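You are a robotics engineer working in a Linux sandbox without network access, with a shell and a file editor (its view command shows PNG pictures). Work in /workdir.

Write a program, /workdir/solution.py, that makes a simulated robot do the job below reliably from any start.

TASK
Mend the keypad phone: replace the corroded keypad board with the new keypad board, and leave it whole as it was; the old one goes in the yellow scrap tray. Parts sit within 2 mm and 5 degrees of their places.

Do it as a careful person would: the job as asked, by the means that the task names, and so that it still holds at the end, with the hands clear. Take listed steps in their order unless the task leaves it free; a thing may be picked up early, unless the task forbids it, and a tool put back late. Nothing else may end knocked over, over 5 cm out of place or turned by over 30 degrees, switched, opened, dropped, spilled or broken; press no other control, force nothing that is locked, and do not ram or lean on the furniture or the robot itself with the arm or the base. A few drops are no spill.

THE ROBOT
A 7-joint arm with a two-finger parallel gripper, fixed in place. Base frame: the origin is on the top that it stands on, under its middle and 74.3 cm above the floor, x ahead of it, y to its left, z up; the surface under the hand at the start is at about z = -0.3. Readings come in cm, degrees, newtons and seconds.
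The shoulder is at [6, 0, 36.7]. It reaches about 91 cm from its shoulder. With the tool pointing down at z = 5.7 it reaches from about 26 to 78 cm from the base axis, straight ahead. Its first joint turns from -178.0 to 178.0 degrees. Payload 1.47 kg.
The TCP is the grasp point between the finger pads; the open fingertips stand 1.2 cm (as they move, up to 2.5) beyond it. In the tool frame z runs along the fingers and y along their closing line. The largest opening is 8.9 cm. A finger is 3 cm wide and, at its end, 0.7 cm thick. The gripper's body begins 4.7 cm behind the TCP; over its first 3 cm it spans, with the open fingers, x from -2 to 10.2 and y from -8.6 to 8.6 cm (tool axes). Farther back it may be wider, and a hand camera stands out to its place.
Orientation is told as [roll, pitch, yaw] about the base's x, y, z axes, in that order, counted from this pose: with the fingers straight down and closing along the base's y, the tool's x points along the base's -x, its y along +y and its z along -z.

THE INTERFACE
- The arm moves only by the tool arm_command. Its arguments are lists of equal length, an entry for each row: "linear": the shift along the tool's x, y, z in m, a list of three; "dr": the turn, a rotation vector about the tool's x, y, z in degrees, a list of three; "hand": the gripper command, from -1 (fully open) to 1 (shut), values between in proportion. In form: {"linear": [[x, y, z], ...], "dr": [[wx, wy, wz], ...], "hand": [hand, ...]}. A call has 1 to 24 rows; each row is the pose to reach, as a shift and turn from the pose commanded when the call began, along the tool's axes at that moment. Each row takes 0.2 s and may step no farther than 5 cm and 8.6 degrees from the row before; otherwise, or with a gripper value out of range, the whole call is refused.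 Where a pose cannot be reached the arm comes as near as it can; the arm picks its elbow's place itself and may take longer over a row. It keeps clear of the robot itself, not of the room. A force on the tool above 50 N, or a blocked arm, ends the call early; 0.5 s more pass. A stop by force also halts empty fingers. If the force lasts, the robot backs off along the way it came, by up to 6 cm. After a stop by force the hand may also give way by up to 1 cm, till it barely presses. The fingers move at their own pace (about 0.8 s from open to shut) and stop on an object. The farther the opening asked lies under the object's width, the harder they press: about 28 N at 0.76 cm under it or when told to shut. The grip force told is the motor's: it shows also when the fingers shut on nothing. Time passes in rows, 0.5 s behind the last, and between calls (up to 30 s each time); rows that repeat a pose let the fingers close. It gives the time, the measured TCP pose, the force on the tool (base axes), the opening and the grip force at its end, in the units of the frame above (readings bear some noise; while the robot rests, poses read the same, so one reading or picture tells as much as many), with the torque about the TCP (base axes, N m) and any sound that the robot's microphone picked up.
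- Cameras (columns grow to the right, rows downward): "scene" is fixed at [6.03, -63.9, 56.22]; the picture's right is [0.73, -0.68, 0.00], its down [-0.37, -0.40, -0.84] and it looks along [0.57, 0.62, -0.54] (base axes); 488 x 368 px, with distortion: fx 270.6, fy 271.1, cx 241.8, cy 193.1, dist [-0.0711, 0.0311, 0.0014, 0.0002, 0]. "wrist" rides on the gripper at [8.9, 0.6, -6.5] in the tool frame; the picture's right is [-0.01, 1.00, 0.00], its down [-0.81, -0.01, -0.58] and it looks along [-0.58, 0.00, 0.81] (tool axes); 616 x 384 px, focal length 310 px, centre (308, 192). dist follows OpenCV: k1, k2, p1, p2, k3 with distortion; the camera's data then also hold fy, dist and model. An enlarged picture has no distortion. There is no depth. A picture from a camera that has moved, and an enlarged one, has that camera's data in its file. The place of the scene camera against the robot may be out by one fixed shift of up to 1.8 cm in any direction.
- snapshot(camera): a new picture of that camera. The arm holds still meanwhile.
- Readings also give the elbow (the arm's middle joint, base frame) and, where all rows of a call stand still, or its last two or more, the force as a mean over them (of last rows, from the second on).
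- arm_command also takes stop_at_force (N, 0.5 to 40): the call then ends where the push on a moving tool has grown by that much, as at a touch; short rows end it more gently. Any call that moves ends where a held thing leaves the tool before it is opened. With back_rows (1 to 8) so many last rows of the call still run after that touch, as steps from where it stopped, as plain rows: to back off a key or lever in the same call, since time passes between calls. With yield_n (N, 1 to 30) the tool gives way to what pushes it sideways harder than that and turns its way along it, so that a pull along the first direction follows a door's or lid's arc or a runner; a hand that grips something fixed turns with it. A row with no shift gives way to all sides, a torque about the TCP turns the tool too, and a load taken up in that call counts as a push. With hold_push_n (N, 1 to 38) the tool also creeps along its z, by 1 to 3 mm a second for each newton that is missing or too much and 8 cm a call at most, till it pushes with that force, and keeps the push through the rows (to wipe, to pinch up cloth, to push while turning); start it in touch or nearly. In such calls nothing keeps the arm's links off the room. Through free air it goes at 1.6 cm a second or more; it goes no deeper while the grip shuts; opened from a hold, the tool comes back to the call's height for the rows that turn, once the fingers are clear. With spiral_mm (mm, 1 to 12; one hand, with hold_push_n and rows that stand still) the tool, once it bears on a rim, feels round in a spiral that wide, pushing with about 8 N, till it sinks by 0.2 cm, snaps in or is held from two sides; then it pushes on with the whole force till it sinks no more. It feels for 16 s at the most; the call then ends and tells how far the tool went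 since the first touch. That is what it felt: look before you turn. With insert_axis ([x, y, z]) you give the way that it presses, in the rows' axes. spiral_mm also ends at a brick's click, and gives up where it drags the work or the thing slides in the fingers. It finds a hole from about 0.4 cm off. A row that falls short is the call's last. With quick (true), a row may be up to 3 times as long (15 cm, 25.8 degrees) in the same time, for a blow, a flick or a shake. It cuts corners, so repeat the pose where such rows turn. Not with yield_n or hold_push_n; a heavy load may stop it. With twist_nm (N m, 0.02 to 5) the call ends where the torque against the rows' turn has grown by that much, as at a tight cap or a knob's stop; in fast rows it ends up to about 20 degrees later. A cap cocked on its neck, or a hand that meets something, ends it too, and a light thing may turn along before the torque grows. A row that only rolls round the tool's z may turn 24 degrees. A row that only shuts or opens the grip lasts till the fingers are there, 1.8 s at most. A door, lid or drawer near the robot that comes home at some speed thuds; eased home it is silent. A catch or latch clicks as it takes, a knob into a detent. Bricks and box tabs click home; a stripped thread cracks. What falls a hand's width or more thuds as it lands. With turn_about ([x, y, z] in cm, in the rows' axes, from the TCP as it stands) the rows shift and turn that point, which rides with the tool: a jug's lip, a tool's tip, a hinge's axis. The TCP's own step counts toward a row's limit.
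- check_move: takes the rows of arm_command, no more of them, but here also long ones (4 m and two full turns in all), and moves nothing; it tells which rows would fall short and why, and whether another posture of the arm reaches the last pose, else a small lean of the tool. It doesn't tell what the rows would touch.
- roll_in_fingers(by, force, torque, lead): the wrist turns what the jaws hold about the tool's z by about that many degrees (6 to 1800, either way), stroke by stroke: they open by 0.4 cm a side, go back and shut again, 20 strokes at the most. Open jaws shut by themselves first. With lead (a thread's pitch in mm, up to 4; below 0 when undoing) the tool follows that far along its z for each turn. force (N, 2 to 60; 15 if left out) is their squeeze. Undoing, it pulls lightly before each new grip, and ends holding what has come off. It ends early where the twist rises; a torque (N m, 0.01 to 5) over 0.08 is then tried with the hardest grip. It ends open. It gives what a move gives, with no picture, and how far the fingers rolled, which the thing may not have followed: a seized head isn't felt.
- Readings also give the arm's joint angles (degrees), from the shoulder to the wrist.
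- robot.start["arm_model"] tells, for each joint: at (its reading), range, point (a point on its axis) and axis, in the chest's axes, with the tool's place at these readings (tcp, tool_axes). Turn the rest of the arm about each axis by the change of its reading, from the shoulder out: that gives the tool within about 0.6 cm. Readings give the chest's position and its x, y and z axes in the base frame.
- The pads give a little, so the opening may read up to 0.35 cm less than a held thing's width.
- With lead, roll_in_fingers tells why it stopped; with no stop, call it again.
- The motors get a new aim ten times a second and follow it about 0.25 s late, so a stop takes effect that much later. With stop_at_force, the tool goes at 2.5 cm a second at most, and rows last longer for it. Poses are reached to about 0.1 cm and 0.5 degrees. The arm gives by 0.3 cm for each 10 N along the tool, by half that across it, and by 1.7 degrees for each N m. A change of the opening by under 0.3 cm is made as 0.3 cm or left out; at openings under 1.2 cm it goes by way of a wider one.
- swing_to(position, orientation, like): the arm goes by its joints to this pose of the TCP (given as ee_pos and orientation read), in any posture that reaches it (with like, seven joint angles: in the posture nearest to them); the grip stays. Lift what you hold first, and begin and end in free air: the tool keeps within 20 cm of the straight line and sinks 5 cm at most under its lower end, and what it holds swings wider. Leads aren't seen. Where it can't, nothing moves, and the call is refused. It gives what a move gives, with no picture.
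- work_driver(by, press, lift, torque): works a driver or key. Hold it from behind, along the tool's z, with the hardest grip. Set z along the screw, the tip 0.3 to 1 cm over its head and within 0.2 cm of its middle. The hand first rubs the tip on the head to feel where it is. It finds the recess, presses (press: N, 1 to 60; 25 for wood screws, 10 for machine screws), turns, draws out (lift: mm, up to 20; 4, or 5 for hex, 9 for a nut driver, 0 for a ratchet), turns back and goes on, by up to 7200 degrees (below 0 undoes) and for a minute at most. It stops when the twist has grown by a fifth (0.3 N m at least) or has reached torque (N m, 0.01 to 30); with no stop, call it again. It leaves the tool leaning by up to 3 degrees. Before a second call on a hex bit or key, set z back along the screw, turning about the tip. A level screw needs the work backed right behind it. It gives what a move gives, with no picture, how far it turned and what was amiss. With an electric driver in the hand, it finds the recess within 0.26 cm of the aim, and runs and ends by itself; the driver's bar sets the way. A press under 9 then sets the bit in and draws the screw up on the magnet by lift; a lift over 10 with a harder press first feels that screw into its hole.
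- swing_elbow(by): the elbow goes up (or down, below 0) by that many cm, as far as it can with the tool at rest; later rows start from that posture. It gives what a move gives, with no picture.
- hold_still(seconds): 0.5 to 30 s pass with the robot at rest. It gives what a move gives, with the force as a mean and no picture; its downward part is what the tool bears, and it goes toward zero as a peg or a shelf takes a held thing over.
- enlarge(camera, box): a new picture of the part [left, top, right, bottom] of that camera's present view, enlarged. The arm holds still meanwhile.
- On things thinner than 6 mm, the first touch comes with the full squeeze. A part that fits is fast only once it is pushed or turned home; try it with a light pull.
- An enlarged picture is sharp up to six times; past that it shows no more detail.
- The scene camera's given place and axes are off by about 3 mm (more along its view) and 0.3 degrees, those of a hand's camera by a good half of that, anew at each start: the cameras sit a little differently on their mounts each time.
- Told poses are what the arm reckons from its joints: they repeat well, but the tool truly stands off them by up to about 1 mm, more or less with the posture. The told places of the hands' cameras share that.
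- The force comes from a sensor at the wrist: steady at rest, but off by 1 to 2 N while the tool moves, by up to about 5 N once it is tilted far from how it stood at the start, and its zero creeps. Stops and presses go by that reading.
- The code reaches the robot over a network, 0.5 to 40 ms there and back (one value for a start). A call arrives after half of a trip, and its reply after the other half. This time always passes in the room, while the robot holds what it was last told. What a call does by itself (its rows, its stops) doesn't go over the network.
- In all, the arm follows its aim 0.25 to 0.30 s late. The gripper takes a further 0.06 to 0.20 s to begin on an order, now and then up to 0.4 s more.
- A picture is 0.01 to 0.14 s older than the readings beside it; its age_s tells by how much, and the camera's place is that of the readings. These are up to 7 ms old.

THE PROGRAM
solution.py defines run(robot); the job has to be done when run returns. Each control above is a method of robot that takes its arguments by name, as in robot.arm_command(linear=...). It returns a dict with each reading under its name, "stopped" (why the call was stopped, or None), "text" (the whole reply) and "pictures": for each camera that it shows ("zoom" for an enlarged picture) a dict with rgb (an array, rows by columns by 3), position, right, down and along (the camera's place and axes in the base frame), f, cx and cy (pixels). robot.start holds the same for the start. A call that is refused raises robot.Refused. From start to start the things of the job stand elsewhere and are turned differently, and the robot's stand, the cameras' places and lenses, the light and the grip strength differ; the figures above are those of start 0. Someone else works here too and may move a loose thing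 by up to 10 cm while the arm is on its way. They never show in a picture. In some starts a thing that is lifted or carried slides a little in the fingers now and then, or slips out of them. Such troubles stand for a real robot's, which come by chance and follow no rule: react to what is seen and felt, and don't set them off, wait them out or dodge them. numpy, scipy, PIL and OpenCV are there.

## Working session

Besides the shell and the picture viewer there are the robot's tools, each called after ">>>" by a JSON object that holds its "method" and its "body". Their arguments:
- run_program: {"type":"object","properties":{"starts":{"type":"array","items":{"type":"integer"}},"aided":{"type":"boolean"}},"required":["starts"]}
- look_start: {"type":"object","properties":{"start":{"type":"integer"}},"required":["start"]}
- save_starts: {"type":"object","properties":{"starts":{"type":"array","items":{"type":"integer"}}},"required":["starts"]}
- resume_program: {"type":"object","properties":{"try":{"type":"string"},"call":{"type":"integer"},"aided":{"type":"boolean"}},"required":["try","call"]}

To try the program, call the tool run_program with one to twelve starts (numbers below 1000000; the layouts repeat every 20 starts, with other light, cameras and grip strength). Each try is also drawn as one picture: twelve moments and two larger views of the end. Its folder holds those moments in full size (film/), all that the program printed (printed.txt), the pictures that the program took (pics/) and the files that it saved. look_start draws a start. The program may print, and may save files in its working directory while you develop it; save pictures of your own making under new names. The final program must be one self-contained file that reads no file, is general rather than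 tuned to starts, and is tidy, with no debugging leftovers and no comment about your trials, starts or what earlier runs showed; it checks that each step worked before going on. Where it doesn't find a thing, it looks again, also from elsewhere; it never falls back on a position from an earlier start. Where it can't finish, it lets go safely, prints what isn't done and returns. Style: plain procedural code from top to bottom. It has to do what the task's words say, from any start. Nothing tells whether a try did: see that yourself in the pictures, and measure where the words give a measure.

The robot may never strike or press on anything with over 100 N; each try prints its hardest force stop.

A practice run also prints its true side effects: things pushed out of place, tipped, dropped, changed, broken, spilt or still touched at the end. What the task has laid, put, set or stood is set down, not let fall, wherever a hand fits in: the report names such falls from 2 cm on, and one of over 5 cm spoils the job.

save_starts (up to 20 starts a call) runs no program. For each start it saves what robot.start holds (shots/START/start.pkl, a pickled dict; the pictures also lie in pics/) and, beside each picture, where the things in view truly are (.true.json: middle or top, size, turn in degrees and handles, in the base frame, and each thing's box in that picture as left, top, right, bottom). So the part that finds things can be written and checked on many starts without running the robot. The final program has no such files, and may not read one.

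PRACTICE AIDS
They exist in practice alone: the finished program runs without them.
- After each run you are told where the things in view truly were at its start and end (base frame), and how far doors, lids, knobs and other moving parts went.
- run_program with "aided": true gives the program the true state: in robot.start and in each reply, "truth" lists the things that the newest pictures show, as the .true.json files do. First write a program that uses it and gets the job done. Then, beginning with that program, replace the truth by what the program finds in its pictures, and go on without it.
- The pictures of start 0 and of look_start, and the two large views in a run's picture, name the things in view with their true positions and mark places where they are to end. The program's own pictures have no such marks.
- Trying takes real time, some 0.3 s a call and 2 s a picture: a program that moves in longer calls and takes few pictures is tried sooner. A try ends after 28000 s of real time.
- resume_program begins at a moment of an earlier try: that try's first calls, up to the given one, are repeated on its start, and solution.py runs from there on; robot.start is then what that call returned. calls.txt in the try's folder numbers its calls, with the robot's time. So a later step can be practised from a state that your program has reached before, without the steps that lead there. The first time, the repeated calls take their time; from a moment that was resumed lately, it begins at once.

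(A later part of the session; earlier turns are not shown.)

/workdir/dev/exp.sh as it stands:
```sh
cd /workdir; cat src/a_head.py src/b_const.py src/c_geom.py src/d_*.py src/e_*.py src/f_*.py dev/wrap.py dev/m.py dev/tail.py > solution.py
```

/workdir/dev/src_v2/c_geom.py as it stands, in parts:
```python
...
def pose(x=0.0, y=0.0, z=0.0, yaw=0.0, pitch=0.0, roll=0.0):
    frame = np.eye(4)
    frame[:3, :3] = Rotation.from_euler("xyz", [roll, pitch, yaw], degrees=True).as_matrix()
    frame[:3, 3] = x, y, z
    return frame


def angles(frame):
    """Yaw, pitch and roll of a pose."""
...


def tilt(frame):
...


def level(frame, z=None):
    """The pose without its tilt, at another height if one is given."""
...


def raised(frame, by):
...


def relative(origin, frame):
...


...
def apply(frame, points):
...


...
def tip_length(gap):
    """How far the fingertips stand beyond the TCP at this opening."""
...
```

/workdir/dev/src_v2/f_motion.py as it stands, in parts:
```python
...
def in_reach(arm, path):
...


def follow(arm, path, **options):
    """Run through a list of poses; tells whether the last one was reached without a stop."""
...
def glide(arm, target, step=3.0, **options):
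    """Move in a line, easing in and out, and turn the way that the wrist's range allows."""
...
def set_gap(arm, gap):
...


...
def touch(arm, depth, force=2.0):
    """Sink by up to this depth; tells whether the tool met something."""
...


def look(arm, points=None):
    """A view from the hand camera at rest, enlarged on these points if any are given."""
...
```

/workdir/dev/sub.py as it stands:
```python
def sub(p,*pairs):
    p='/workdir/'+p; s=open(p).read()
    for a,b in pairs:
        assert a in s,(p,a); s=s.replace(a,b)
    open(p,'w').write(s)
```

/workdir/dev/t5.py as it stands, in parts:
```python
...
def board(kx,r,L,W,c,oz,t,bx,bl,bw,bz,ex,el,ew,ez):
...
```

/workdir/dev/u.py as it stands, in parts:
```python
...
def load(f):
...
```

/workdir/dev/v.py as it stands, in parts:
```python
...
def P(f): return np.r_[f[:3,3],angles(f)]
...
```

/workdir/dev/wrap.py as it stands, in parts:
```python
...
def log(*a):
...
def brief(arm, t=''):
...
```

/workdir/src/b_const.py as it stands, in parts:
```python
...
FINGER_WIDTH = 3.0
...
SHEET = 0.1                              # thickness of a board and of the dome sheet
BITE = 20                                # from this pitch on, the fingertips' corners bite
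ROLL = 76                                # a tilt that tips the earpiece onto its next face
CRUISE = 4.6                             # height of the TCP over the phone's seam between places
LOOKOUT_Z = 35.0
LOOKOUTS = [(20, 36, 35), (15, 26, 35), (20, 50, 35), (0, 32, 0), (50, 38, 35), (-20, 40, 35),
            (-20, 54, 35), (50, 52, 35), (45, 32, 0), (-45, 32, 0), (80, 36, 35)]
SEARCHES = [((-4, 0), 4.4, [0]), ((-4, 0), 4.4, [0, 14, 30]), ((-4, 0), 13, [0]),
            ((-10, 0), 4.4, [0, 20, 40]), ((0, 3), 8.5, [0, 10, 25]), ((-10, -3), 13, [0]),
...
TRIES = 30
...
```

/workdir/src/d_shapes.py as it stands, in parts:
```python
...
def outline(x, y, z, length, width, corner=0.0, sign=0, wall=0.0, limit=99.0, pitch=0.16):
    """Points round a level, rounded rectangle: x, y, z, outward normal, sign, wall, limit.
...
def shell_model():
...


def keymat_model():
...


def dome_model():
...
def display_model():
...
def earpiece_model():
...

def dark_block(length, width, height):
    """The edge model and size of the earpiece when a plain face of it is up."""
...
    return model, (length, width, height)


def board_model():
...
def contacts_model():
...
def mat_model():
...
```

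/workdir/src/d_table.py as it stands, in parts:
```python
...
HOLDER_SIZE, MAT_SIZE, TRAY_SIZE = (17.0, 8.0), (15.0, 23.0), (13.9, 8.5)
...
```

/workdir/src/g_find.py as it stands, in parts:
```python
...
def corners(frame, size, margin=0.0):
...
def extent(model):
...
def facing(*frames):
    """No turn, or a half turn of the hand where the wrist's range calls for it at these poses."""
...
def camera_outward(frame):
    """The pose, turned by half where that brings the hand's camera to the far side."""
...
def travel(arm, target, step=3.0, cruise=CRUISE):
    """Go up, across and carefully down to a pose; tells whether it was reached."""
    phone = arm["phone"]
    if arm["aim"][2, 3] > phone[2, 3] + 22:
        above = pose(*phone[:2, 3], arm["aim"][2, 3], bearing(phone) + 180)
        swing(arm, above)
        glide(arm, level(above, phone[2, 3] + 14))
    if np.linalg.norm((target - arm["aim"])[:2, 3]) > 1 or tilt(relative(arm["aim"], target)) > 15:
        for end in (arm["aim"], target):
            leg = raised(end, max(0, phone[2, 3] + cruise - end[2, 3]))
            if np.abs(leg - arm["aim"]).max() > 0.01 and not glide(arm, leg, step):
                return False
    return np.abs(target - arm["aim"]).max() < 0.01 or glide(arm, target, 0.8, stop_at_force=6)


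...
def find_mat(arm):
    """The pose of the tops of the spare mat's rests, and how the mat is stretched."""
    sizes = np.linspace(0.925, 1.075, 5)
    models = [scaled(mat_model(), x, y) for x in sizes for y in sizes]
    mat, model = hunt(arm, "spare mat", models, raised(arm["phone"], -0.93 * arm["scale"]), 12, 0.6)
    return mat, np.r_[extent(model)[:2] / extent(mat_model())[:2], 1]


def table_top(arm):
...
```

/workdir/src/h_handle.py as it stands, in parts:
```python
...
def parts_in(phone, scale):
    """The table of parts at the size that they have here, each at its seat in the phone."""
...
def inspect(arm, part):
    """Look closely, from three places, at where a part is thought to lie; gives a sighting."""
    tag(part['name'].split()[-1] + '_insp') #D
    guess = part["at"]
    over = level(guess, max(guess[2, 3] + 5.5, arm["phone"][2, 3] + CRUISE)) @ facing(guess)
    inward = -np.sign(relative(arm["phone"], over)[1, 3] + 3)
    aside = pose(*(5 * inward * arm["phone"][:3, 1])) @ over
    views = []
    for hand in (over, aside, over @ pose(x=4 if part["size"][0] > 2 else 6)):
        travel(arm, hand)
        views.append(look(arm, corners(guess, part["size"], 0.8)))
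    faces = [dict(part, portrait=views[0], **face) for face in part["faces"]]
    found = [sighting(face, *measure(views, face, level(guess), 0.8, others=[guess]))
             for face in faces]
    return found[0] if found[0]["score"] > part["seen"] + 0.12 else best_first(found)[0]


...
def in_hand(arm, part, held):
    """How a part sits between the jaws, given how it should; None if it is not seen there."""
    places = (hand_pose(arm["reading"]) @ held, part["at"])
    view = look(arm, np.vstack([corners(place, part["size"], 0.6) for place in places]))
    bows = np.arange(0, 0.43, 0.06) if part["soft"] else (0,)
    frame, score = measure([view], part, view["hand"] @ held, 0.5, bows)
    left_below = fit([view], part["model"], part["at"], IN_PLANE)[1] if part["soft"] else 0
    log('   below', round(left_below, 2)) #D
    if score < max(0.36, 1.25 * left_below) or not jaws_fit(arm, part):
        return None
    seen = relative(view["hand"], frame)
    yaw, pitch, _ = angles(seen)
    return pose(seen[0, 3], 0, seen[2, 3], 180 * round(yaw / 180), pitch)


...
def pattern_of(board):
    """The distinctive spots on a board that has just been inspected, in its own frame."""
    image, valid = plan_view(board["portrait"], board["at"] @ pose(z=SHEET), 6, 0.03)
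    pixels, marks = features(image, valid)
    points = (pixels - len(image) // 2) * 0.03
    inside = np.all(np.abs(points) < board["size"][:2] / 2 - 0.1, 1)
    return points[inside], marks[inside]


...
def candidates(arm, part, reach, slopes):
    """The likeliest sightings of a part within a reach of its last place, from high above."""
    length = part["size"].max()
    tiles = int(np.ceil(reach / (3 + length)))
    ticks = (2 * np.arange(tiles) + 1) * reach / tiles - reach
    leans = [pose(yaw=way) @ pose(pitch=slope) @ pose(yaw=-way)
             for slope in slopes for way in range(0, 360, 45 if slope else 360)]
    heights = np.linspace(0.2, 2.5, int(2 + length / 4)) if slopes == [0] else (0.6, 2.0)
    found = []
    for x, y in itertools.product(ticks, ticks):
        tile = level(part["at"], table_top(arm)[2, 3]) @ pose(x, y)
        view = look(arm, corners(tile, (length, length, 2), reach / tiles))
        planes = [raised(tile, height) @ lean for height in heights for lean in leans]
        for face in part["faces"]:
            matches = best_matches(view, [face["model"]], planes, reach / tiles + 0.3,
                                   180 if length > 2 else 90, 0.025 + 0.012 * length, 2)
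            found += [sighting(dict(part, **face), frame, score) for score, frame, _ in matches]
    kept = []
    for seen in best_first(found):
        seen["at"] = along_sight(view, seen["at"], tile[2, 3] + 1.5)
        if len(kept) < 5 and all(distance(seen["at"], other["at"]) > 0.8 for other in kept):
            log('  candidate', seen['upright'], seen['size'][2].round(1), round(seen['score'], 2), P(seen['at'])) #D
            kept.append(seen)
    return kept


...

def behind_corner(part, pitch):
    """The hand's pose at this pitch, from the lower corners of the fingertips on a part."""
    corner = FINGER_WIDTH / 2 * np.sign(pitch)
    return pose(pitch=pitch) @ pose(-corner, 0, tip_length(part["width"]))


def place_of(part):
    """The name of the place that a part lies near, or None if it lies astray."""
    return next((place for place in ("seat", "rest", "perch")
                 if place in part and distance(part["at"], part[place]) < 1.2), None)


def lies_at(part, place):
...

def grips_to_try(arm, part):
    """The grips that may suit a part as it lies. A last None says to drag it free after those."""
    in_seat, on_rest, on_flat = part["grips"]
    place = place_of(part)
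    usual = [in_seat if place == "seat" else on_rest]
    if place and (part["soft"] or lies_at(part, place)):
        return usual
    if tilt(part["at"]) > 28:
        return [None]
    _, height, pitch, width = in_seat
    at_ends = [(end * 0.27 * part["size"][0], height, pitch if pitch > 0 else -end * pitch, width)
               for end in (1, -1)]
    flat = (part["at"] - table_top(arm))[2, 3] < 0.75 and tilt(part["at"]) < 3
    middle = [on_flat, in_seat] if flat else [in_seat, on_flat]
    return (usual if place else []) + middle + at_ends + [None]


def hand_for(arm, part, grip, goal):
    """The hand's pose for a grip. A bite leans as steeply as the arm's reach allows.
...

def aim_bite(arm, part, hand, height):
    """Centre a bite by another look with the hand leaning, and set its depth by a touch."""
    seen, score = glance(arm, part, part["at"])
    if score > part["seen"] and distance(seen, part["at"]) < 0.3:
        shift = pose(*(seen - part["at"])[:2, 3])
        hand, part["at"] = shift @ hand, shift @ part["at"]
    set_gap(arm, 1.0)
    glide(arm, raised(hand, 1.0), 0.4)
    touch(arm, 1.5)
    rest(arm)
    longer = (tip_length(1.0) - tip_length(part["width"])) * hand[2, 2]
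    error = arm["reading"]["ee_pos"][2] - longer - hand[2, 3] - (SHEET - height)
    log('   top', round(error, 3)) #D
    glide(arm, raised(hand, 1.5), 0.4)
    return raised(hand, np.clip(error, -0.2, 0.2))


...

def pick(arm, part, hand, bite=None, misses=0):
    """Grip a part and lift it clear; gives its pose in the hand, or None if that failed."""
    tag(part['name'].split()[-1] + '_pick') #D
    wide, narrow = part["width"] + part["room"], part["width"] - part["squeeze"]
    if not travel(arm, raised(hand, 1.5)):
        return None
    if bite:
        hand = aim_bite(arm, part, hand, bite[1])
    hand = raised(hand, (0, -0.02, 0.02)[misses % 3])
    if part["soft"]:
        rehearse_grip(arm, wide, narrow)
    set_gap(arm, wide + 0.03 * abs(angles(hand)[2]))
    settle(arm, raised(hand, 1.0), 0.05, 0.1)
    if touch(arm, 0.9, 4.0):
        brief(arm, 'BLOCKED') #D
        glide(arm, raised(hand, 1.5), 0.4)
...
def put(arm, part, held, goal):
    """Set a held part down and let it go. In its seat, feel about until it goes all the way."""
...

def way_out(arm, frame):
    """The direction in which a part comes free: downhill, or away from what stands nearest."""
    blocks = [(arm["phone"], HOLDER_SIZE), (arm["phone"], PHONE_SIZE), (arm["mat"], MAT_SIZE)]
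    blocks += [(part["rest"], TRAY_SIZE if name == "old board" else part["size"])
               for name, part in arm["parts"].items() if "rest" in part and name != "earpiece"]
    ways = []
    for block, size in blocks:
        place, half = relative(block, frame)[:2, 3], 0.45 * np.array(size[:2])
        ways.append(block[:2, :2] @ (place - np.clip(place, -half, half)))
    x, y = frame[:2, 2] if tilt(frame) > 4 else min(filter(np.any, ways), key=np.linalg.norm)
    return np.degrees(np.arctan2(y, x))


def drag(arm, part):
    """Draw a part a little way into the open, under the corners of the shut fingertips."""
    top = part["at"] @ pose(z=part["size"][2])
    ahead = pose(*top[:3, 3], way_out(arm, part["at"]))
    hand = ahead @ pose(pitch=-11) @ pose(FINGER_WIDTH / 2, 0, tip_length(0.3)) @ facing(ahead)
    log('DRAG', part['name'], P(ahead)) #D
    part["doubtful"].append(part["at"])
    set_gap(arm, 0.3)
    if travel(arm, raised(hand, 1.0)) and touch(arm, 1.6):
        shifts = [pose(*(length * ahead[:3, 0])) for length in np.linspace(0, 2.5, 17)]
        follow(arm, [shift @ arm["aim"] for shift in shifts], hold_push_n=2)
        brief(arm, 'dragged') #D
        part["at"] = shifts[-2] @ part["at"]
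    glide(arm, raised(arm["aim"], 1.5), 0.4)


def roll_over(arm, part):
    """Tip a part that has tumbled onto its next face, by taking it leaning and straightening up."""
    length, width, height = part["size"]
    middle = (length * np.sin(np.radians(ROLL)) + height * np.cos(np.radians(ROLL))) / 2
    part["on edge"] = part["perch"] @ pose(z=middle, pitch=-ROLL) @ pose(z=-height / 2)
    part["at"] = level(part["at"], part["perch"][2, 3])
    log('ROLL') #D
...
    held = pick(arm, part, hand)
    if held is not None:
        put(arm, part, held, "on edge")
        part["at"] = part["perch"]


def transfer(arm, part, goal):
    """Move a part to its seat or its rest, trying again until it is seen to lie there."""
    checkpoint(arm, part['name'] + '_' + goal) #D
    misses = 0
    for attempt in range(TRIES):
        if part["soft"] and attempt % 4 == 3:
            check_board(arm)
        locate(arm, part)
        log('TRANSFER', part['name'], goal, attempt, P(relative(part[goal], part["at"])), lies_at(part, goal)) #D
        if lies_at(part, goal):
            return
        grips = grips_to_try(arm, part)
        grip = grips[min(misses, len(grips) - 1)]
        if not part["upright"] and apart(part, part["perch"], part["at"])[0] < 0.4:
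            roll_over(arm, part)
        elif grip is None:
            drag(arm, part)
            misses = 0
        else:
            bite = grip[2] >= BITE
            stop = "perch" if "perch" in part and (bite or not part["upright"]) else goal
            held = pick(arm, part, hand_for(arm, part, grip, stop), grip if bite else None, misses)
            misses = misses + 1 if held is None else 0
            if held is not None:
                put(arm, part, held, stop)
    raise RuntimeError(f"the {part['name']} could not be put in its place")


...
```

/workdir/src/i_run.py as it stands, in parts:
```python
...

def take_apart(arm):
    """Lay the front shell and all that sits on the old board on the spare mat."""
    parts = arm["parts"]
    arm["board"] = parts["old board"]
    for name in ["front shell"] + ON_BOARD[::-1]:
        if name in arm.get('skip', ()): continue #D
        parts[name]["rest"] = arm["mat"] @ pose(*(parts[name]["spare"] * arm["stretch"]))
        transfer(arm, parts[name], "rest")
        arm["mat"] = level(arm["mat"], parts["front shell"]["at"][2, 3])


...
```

View /workdir/pics/m.png

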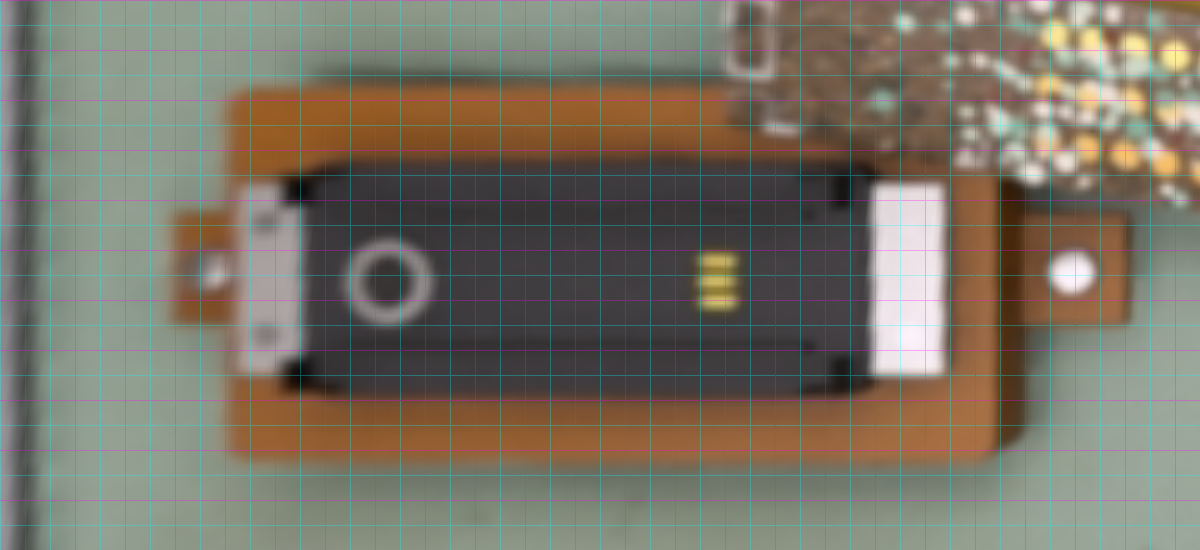

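```bash
cd /workdir; python - <<'EOF'
import sys; sys.path.insert(0,'dev')
from sub import sub
s=open('src/h_handle.py').read()
def swap(s,a,b,new):
    i=s.index(a); j=s.index(b,i); return s[:i]+new+s[j:]
s=swap(s,'def grips_to_try(','def aim_bite(','''def ground(arm, part, points):
    """The height, under some points, of what is known to stand on the table beside a part."""
    scale = arm["scale"]
    blocks = [(table_top(arm), np.multiply(size, scale)) for size in HOLDER_BLOCKS]
    blocks += [(other["at"], other["size"]) for other in arm["parts"].values()
               if other is not part and place_of(other) == "rest"]
    blocks += [(raised(arm["mat"], -1.15), MAT_SIZE)]
    heights = np.full(len(points), table_top(arm)[2, 3])
    for frame, size in blocks:
        heights = np.maximum(heights, np.where(within(frame, size, points),
                                               frame[2, 3] + size[2], heights))
    tray, size = arm["parts"]["old board"]["rest"], np.multiply(TRAY_SIZE, scale)
    return heights + size[2] * (within(tray, size, points) & ~within(tray, size - 1.2, points))


def clearance(arm, part, hand, width):
    """How far the fingers, opened for a grip of this width, stay above what is under them."""
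    points = apply(hand, [(x, side * ((width + part["room"]) / 2 + y), z - tip_length(width))
                          for x in np.linspace(-1.5, 1.5, 7) for side in (-1, 1)
                          for y, z in ((0, 0), (0.35, 0), (0.7, 0), (1.2, 1.4))])
    return (points[:, 2] - ground(arm, part, points)).min()


def plan_grip(arm, part, frame, goal, x, height, pitch, width):
    """A grip on a part at a pose: the hand's pose, the width held and where the part then goes.

    The pads are rounded at their ends; the more they lean, the sharper are their lower corners.
    So a bite leans as steeply as the arm's reach allows.
    """
    grip = dict(width=width * arm["scale"], height=height, bite=pitch >= BITE, goal=goal)
    if "perch" in part and goal != "on edge" and (grip["bite"] or not part["upright"]):
        grip["goal"] = "perch"
    spot = frame @ pose(x, 0, height)
    move = part[grip["goal"]] @ np.linalg.inv(part["at"])
    if not grip["bite"]:
        hand = spot @ behind_corner(grip["width"], pitch) @ facing(spot, move @ spot)
        return dict(grip, hand=hand @ pose(yaw=180 * (angles(hand)[1] < -22)))
    for share in (1, 0.85, 0.7, 0.5):
        hand = camera_outward(spot) @ behind_corner(grip["width"], share * pitch)
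        if in_reach(arm, [raised(end, rise) for end in (hand, move @ hand) for rise in (2, 0)]):
            break
    log('   lean', share) #D
    return dict(grip, hand=hand)


def grips_to_try(arm, part, goal):
    """The grips that may suit a part as it lies, the likeliest first."""
    in_seat, on_rest, on_flat = part["grips"]
    place, frame = place_of(part), part["at"]
    usual = []
    if place and part["upright"]:
        on_pins = part["soft"] and place == "seat" and in_seat[2] >= BITE
        usual = [plan_grip(arm, part, level(frame, part["seat"][2, 3]) if on_pins else frame, goal,
                           *(in_seat if place == "seat" else on_rest))]
        if part["soft"] or lies_at(part, place):
            return usual * TRIES
    length, breadth, thickness = part["size"] / arm["scale"]
    if len(part["faces"]) > 1:
        frame = level(frame @ pose(z=part["size"][2] - 0.2)) @ pose(z=-0.15)
    grips = []
    for end, (x, height, pitch, width) in itertools.product((0, 1, -1), (in_seat, on_flat)):
        if pitch >= BITE:
            grips += [plan_grip(arm, part, frame, goal, x, height, pitch, width)] if end == 0 else []
        elif (x, height, pitch, width) == on_flat or on_flat[2] >= BITE:
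            pass
    return usual


''')
open('src/h_handle.py','w').write(s)
EOF
```

```text
(no output)
```

```bash
cd /workdir; cat > src/d_table.py <<'EOF'


# ---------------------------------------------------------------- the parts

def hold(height, x=0.0, pitch=0.0, turn=0.0, width=None):
    """A way to hold a part: where the fingertips go, their pitch and turn, and the width between
    them if that is not the part's whole width. At a steep pitch their corners bite at a low edge.
    """
    return dict(height=height, x=x, pitch=pitch, turn=turn, width=width, bite=pitch >= 20)


# Each part at its nominal size.
#   faces: its edge model and size when upright and, if it can tumble, on its other faces
#   seen: the share of its edges that shows that it is there
#   seat: its x and z in the phone; depth: how far it sinks past the tops of its guides
#   proud: how far it may stand above its seat
#   spare: its rest on the spare mat; slack: how far off its rest it may lie
#   holds: in its seat, on its rest, and then those to try wherever else it lies
#   room, squeeze: how much wider and narrower than the held width the jaws go
#   soft: it bends, so it takes only the lightest grip
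#   sink: how far the hand may go on past the part's place to feel it land
#   cruise: the least height of the TCP over the phone's seam between its seat and its rest
RIGID = dict(squeeze=0.25, soft=False, sink=0.4, proud=0.15, slack=1.2, seen=0.5, cruise=3.4)
SOFT = dict(RIGID, squeeze=0.085, soft=True)
BOARD = dict(RIGID, seat=(0, 0.3), depth=0.45, room=0.7, seen=0.4,
             holds=[hold(-0.26), hold(-0.4), hold(-0.2), hold(0.11, -0.1, 20, width=3.65),
                    hold(-0.2, 2.8), hold(-0.2, -2.8)])
PARTS = {
    "front shell": dict(
        RIGID, faces=[(shell_model(), SHELL_SIZE)], seat=(0, 0), depth=1.0, proud=0.5,
        spare=(0, 7.7), room=1.1, squeeze=0.9, cruise=4.2,
        holds=[hold(0.16, x) for x in (0, 0, 0, 2.5, -2.5)] + [hold(0.55)]),
    "keymat": dict(
        SOFT, faces=[(keymat_model(), (4.6, 3.8, 0.5))], seat=(2.75, 0.52), depth=0.3,
        spare=(-3.75, -0.33), room=0.8, sink=0.05, holds=[hold(0.2, 0.2, width=3.27)] * 5),
    "dome sheet": dict(
        SOFT, faces=[(dome_model(), (4.6, 3.8, 0.12))], seen=0.42, seat=(2.75, 0.42), depth=0.6,
        spare=(3.75, -0.33), room=0.6, sink=-0.14, holds=[hold(0, pitch=60), hold(-0.18)] * 3),
    "display": dict(
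        RIGID, faces=[(display_model(), (4.2, 3.4, 0.35))], seat=(-2.0, 0.42), depth=0.22,
        room=0.8, holds=[hold(0.05)] * 2 + [hold(0.05, x, turn=turn) for x in (0, 1.3, -1.3)
                                            for turn in (0, 90)]),
    "earpiece": dict(
        RIGID, faces=[(earpiece_model(), (0.7, 1.4, 0.35)), dark_block(0.66, 1.4, 0.35, 0.12),
                      dark_block(0.35, 1.39, 0.7, 0)], seat=(-4.64, 0.42), depth=0.2, room=0.6,
        holds=[hold(0.165, -0.25, -11)] + [hold(0.1, -0.25, -11, turn)
                                           for turn in (0, 0, 180, 90, 270)]),
    "old board": dict(BOARD, faces=[(board_model(), BOARD_SIZE)], slack=2.8),
    "new board": dict(BOARD, faces=[(np.vstack([board_model(), contacts_model()]), BOARD_SIZE)]),
}
ON_BOARD = ["earpiece", "display", "dome sheet", "keymat"]
EOF
python - <<'EOF'
import sys; sys.path.insert(0,'dev')
from sub import sub
s=open('src/h_handle.py').read()
def swap(s,a,b,new):
    i=s.index(a); j=s.index(b,i); return s[:i]+new+s[j:]
s=swap(s,'def behind_corner(','def place_of(','''def behind_corner(gap, pitch):
    """The hand's pose at this pitch, from the lower corners of the fingertips."""
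    return pose(pitch=pitch) @ pose(-FINGER_WIDTH / 2 * np.sign(pitch), 0, tip_length(gap))


''')
s=swap(s,'def ground(','def aim_bite(','''def within(frame, size, points):
    return np.all(np.abs(apply(np.linalg.inv(frame), points)[:, :2]) < np.divide(size[:2], 2), 1)


def ground(arm, part, points):
    """The height, under some points, of what is known to stand on the table beside a part."""
    table, scale = table_top(arm), arm["scale"]
    blocks = [(table, np.multiply(size, scale)) for size in HOLDER_BLOCKS]
    blocks += [(level(arm["mat"], table[2, 3]), MAT_SIZE)]
    blocks += [(other["at"], other["size"]) for other in arm["parts"].values()
               if other is not part and place_of(other) == "rest"]
    tops = [within(frame, size, points) * (frame[2, 3] - table[2, 3] + size[2])
            for frame, size in blocks]
    tray, size = arm["parts"]["old board"]["rest"], np.multiply(TRAY_SIZE, scale)
    rim = within(tray, size, points) & ~within(tray, size - 1.2, points)
    return table[2, 3] + np.max(tops + [rim * size[2]], 0)


def crowding(arm, part, frame, margin):
    """How much stands in the way within a margin round a part, were it to lie at this pose."""
    ticks = np.linspace(-1, 1, 25)
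    grid = np.array([(x, y, 0) for x in ticks for y in ticks])
    points = apply(level(frame), grid * (part["size"] / 2 + margin))
    return np.mean(ground(arm, part, points) > frame[2, 3] + 0.25)


def clearance(arm, part, grip):
    """How far the fingers, opened for a grip, stay above what is under them."""
    half, tip = (grip["width"] + part["room"]) / 2, tip_length(grip["width"])
    points = apply(grip["hand"], [(x, side * (half + y), z - tip) for side in (-1, 1)
                                  for x in np.linspace(-1.5, 1.5, 7)
                                  for y, z in ((0, 0), (0.35, 0), (0.7, 0), (1.2, 1.4))])
    return (points[:, 2] - ground(arm, part, points)).min()


def plan_grip(arm, part, frame, way, goal):
    """A way to hold a part at a pose, with the hand's pose and the place where it then goes.

    A part that is held unfit for its goal goes to its perch, to be gripped anew. The pads are
    rounded at their ends, and the more they lean, the sharper are their lower corners: so a bite
    leans as steeply as the arm's reach allows.
    """
    if "perch" in part and goal != "on edge" and (way["bite"] or not part["upright"]):
        goal = "perch"
    elif way["turn"]:
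        goal = "rest"
    width = way["width"] * arm["scale"] if way["width"] else part["size"][way["turn"] // 90 % 2 ^ 1]
    spot = frame @ pose(yaw=way["turn"]) @ pose(way["x"], 0, way["height"])
    move = part[goal] @ np.linalg.inv(part["at"])
    hand = spot @ behind_corner(width, way["pitch"]) @ facing(spot, move @ spot)
    hand = hand @ pose(yaw=180 * (angles(hand)[1] < -22))
    for share in (1, 0.85, 0.7, 0.5) if way["bite"] else ():
        hand = camera_outward(spot) @ behind_corner(width, share * way["pitch"])
        if in_reach(arm, [raised(end, rise) for end in (hand, move @ hand) for rise in (2, 0)]):
            log('   lean', share) #D
            break
    return dict(way, hand=hand, width=width, goal=goal)


def grips_to_try(arm, part, goal):
    """The grips that may suit a part as it lies, the likeliest first."""
    in_seat, on_rest, *others = part["holds"]
    place, frame = place_of(part), part["at"]
    usual = []
    if place and part["upright"]:
        way = in_seat if place == "seat" else on_rest
        usual = [plan_grip(arm, part, level(frame, part["seat"][2, 3]) if way["bite"] else frame,
                           way, goal)]
        if part["soft"] or lies_at(part, place):
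            return usual * TRIES
    if len(part["faces"]) > 1:
        frame = level(frame @ pose(z=part["size"][2] - 0.2)) @ pose(z=-0.15)
    grips = [plan_grip(arm, part, frame, way, goal) for way in others]
    log('   clearances', [round(clearance(arm, part, grip), 2) for grip in grips]) #D
    grips = [grip for grip in grips if clearance(arm, part, grip) > -0.3 and tilt(frame) < 40]
    return usual + sorted(grips, key=lambda grip: -min(-0.05, clearance(arm, part, grip)))


''')
s=swap(s,'def way_out(','def roll_over(','''def drag(arm, part):
    """Draw a part a little way downhill or into the open, under the shut fingertips' corners."""
    frame = part["at"]
    ways = [pose(yaw=yaw)[:3, 0] for yaw in range(0, 360, 15)]
    if tilt(frame) > 4:
        way = max(ways, key=lambda way: way @ frame[:3, 2])
    else:
        way = min(ways, key=lambda way: sum(crowding(arm, part, pose(*(2.4 * way)) @ frame, margin)
                                            for margin in (0, 0.5, 1, 2)))
    ahead = pose(*apply(frame, [0, 0, part["size"][2]]), np.degrees(np.arctan2(way[1], way[0])))
    log('DRAG', part['name'], P(ahead)) #D
    part["doubtful"].append(frame)
    set_gap(arm, 0.3)
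    travel(arm, raised(ahead @ behind_corner(0.3, -11) @ facing(ahead), 1.0))
    for _ in range(4):
        if touch(arm, 1.6):
            pressed = raised(arm["aim"], -0.15)
            follow(arm, [pose(*(length * way)) @ pressed for length in (0, 0, 0.2, 0.4, 0.6)],
                   stop_at_force=12)
            brief(arm, 'dragged') #D
            part["at"] = pose(*(0.55 * way)) @ part["at"]
        glide(arm, raised(arm["aim"], 0.6), 0.4)


''')
open('src/h_handle.py','w').write(s)
sub('src/h_handle.py',
('way["turn"] // 90 % 2 ^ 1]','across]'),
('''    width = way["width"] * arm''','''    across = 0 if way["turn"] % 180 else 1
    width = way["width"] * arm'''),
('''def pick(arm, part, hand, bite=None, misses=0):''','''def pick(arm, part, grip, misses=0):'''),
('''    wide, narrow = part["width"] + part''','''    hand, bite, part["width"] = grip["hand"], grip["bite"], grip["width"]
    wide, narrow = part["width"] + part'''),
('hand, bite[1])','hand, grip["height"])'),
('''    hand = hand_for(arm, part, (0, 0.11, ROLL - 12, width / arm["scale"]), "on edge")
    held = pick(arm, part, hand)
''','''    grip = plan_grip(arm, part, part["at"], hold(0.11, pitch=ROLL - 12), "on edge")
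    held = pick(arm, part, dict(grip, bite=False))
'''),('length, width, height = part["size"]','length, _, height = part["size"]'),
('''        grips = grips_to_try(arm, part)
        grip = grips[min(misses, len(grips) - 1)]
''','''        grips = grips_to_try(arm, part, goal)
'''),('elif grip is None:','elif misses >= len(grips):'),
('''            bite = grip[2] >= BITE
            stop = "perch" if "perch" in part and (bite or not part["upright"]) else goal
            held = pick(arm, part, hand_for(arm, part, grip, stop), grip if bite else None, misses)
            misses = misses + 1 if held is None else 0
            if held is not None:
                put(arm, part, held, stop)
''','''            held = pick(arm, part, grips[misses], misses)
            if held is not None:
                put(arm, part, held, grips[misses]["goal"])
            misses = misses + 1 if held is None else 0
'''),
('''    yaw, pitch, _ = angles(seen)
    return pose(seen[0, 3], 0, seen[2, 3], 180 * round(yaw / 180), pitch)
''','''    turn = pose(yaw=90 * round(angles(seen)[0] / 90))
    return pose(seen[0, 3], 0, seen[2, 3], 0, angles(seen @ turn.T)[1]) @ turn
'''),
('board["at"] @ pose(z=SHEET), 6, 0.03)','board["at"] @ pose(z=SHEET, roll=180), 6, 0.03)'),
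('points = (pixels - len(image) // 2) * 0.03','points = (pixels - len(image) // 2) * [0.03, -0.03]'),
('''    views = []
    for hand in (over, aside,''','''    views = []
    for hand in (over, aside,'''),
('''        travel(arm, hand)
        views.append(look(arm, corners(guess''','''        travel(arm, hand)
        if arm["gap"] < part["size"][1] - 0.2:
            set_gap(arm, part["size"][1] + 1)
        views.append(look(arm, corners(guess'''),
('''    leans = [pose(yaw=way)''','''    slopes = slopes if length > 2 else [0]
    leans = [pose(yaw=way)'''),
)
sub('src/d_shapes.py',('''def dark_block(length, width, height):
    """The edge model and size of the earpiece when a plain face of it is up."""
    model = outline(0, 0, height, length, width, 0.1, -1, wall=height - 0.04, pitch=0.08)
''','''def dark_block(length, width, height, corner):
    """The edge model and size of the earpiece with a plain face up; its ends count as its sides."""
    sides, ends = (outline(0, 0, height, length, width, corner, -1, height - 0.04, pitch=side / 16)
                   for side in (width, length))
    model = np.vstack([sides[np.abs(sides[:, 3]) > 0.7], ends[np.abs(ends[:, 4]) > 0.7]])
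'''))
sub('src/b_const.py',("BITE = 20                                # from this pitch on, the fingertips' corners bite\n",''),
('LOOKOUT_Z =','''SHELL_SIZE = (11.2, 4.7, 0.95)
BOARD_SIZE = (10.4, 4.0, 0.3)
MAT_SIZE = (15.0, 23.0, 0.42)
TRAY_SIZE = (13.9, 8.5, 2.2)
HOLDER_BLOCKS = [(11.2, 4.7, 2.1), (14.2, 3.8, 1.8), (15.4, 7.4, 1.35), (19.4, 2.2, 0.4)]
LOOKOUT_Z ='''),
('((-4, 0), 4.4, [0, 14, 30])','((-7, -2), 4.4, [0, 14, 30])'))
sub('src/g_find.py',('PHONE_SIZE','SHELL_SIZE'),
('return mat, np.r_[extent(model)[:2] / extent(mat_model())[:2], 1]','return mat, extent(model)[:2] / extent(mat_model())[:2]'),
('''    phone = arm["phone"]
    if arm["aim"][2, 3] >''','''    phone = arm["phone"]
    twisted = abs(arm["reading"]["joint angles"][4]) > 110 and tilt(arm["aim"]) < 15
    if twisted and not arm["load"] and abs(angles(relative(arm["aim"], target))[0]) > 30:
        log('UNWIND') #D
        glide(arm, level(arm["aim"], LOOKOUT_Z))
    if arm["aim"][2, 3] >'''))
sub('src/i_run.py',('''def take_apart(arm):
    """Lay the front shell and all that sits on the old board on the spare mat."""''','''def rest_for(arm, part):
    """A part's own rest on the spare mat, or else the nearest clear spot in front of the phone."""
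    if "spare" in part:
        return arm["mat"] @ pose(*(part["spare"] * arm["stretch"]))
    nearest = -7.5 if part["name"] == "earpiece" else -12.5
    spots = [table_top(arm) @ pose(x, nearest - y) for y in (0, 3, 6) for x in (-5, -6.5, -2, 1, 4)]
    return min(spots, key=lambda spot: crowding(arm, part, spot, 2.2))


def take_apart(arm):
    """Lay aside the front shell and all that sits on the old board."""'''),
('''arm["mat"] @ pose(*(parts[name]["spare"] * arm["stretch"]))
        transfer''','''rest_for(arm, parts[name])
        transfer'''))
EOF
cat > dev/m.py <<'EOF'
_SEED=2; _WHO={'display':1,'earpiece':1,'old board':1,'new board':1}; TRIES=14
EOF
cat dev/m_drop.py >> dev/m.py; cat >> dev/m.py <<'EOF'
import time as _time; _T0=_time.time(); _locate=locate
def locate(arm, part):
    if _time.time()-_T0>3300: raise RuntimeError('harness time')
    _locate(arm, part)
EOF
python dev/build.py exp; cd dev; cat > t22.py <<'EOF'
import v as M
from v import *
import pickle
M.in_reach=lambda *a:True
for f in sorted(glob.glob('/workdir/runs/04[28]*/state_display_rest*')):
    S=pickle.load(open(f,'rb')); parts=parts_in(S['phone'],S['scale']); arm=dict(S,parts=parts)
    for k,p in S['_poses'].items(): parts[k].update(p)
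    o=[]
    for n in ('display','earpiece'):
        parts[n]['rest']=parts[n]['at']=rest_for(arm,parts[n]); o.append(relative(S['phone'],parts[n]['rest'])[:2,3])
    print(f.split('/')[3],*o)
M.log=print
for n,at in (('display',pose(0,-5.5)),('display',pose(0,-4.8,.7,0,0,25)),('earpiece',pose(-4,-4.5)),('old board',pose(0,-7))):
    parts[n]['at']=table_top(arm)@at; print([(g['turn'],g['x'],g['bite'],g['goal']) for g in grips_to_try(arm,parts[n],'seat')])
EOF
python t22.py
```

```text
042_start1 [ -5.  -12.5] [-5.  -7.5]
042_start16 [ -5.  -12.5] [-5.  -7.5]
042_start2 [ -5.  -12.5] [-5.  -7.5]
042_start4 [ -5.  -12.5] [-5.  -7.5]
042_start6 [ -5.  -12.5] [-5.  -7.5]
042_start8 [ -5.  -12.5] [-5.  -7.5]
042_start9 [ -5.  -12.5] [-5.  -7.5]
048_start0 [ -5.  -12.5] [-5.  -7.5]
048_start16 [ -5.  -12.5] [-5.  -7.5]
048_start2 [ -5.  -12.5] [-5.  -7.5]
048_start4 [ -5.  -12.5] [-5.  -7.5]
   clearances [np.float64(-1.24), np.float64(0.05), np.float64(-1.24), np.float64(-1.24), np.float64(-1.24), np.float64(0.05)]
[(90, 0, False, 'rest'), (90, -1.3, False, 'rest')]
   clearances [np.float64(-0.41), np.float64(0.09), np.float64(-0.41), np.float64(0.22), np.float64(-0.41), np.float64(-0.44)]
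[(90, 0, False, 'rest'), (90, 1.3, False, 'rest')]
   clearances [np.float64(-1.21), np.float64(-1.21), np.float64(-1.35), np.float64(0.08)]
[(270, -0.25, False, 'rest')]
   lean 1
   clearances [np.float64(-0.2), np.float64(0.11), np.float64(-0.2), np.float64(-0.2)]
[(0.0, -0.1, True, 'seat'), (0.0, 0.0, False, 'seat'), (0.0, 2.8, False, 'seat'), (0.0, -2.8, False, 'seat')]
```

```bash
cd /workdir && ls src dev runs | head -100 && wc -l src/* && cat dev/m.py && cat dev/S && cat dev/L
```

```text
dev:
L
S
bites.py
build.py
c7.npy
exp.sh
film.py
lib0.py
m.py
m_drop.py
m_orbit.py
m_steep.py
m_twostage.py
models.py
mont.py
pm.py
slides.py
src_v1
src_v2
sub.py
t1.py
t10.py
t11.py
t12.py
t13.py
t14.py
t15.py
t16.py
t17.py
t18.py
t19.py
t2.py
t20.py
t21.py
t22.py
t3.py
t4.py
t5.py
t6.py
t7.py
t8.py
t9.py
t_bow.py
t_cam.py
t_leaf.py
t_reach.py
tail.py
u.py
v.py
wrap.py

runs:
029_start1
029_start16
029_start3
029_start4
029_start7
029_start9
030_start7
031_start7
032_start16
032_start3
032_start4
032_start7
033_start7
034_start16
034_start3
034_start4
034_start7
035_start0
035_start1
035_start12
035_start15
035_start16
035_start2
035_start3
035_start4
035_start5
035_start6
035_start8
035_start9
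036_start0
036_start12
036_start15
036_start16
036_start3
036_start4
036_start7
036_start9
037_start0
038_start0
038_start12
038_start16
038_start4
039_start1
039_start10
039_start11
039_start2
039_start3
   11 src/a_head.py
   26 src/b_const.py
   61 src/c_geom.py
  100 src/d_shapes.py
   51 src/d_table.py
  199 src/e_vision.py
  128 src/f_motion.py
  144 src/g_find.py
  530 src/h_handle.py
   94 src/i_run.py
 1344 total
_SEED=2; _WHO={'display':1,'earpiece':1,'old board':1,'new board':1}; TRIES=14

import random as _random
_put = put; _DROPS = {}
def put(arm, part, held, goal):
    key = (part['name'], goal); rnd = _random.Random(str((key, round(arm['scale'], 2), _DROPS.get(key, 0), _SEED)))
    if goal in ('seat', 'rest') and _DROPS.get(key, 0) < 1 and rnd.random() < _WHO.get(part['name'], 0):
        _DROPS[key] = _DROPS.get(key, 0) + 1
        cruise = part['cruise'] if place_of(part) else CRUISE
        up = lambda f: raised(f, max(0, arm['phone'][2, 3] + cruise - f[2, 3]))
        a, b = up(arm['aim']), up(raised(part[goal] @ np.linalg.inv(held), part['depth'] + .55)); k = rnd.uniform(.05, .95)
        glide(arm, a, 1.5); glide(arm, a @ nudge(offset(a, b) * k) @ pose(yaw=rnd.uniform(-15, 15)), 1.5)
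        if part['name'] == 'earpiece':
            c = arm['aim'] @ held; glide(arm, raised(c @ pose(pitch=rnd.uniform(-14, 0), roll=rnd.uniform(-15, 15)) @ np.linalg.inv(held), 1.0), 1.5)
        carried = arm['aim'] @ held
        set_gap(arm, part['width'] + .8); log('HARNESS DROP', key, round(k, 2))
        part['at'] = level(carried, table_top(arm)[2, 3] + 0.4) @ pose(rnd.uniform(-2, 2), rnd.uniform(-1, 1))
        return let_go(arm)
    _DROPS[key] = 1
    return _put(arm, part, held, goal)
import time as _time; _T0=_time.time(); _locate=locate
def locate(arm, part):
    if _time.time()-_T0>3300: raise RuntimeError('harness time')
    _locate(arm, part)
#!/usr/bin/env python
"""S RUNPREFIX : one line per run"""
import sys,glob,re,collections
for d in sorted(glob.glob(f'/workdir/runs/{sys.argv[1]}*'),key=lambda d:(d.split('_')[0],int(d.split('start')[-1]))):
    L=open(d+'/log.txt').read().split('\n'); seq=[]
    for l in L:
        m=re.search(r'TRANSFER (\w+) ?\w* (seat|rest) (\d+) .*(True|False)',l)
        if m and m[4]=='True' and m[3]!='0': seq.append(f'{m[1][:4]}{">" if m[2]=="rest" else "<"}{m[3]}')
        for k,s in (('CARRY STOPPED','SLIP'),('SOUGHT','SOUGHT'),('CAME UP','UP'),('BLOCKED','BLK'),('UNSEEN','UNSEEN'),('REACH','REACH'),('binds','b'),('HARNESS','DROP'),('DRAG','DRAG'),('ROLL','ROLL')):
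            if k in l: seq.append(s)
        if 'SHELL' in l: seq.append('P'+l.split()[2]+':%.2f'%float(l.split()[3]))
    print(d.split('/')[-1],' '.join(seq),'|',open(d+'/printed.txt').read().strip().split('\n')[-1][:44])
#!/bin/bash
# L RUN [grep pattern]
sed 's/stopped in row.*asked.*/STOP/; s/  */ /g; s/\[ /[/g; s/ \]/]/g; s/\([ \[-]\)0\./\1./g' /workdir/runs/$1/log.txt | cut -c1-170 | grep -E "${2:-.}"
```

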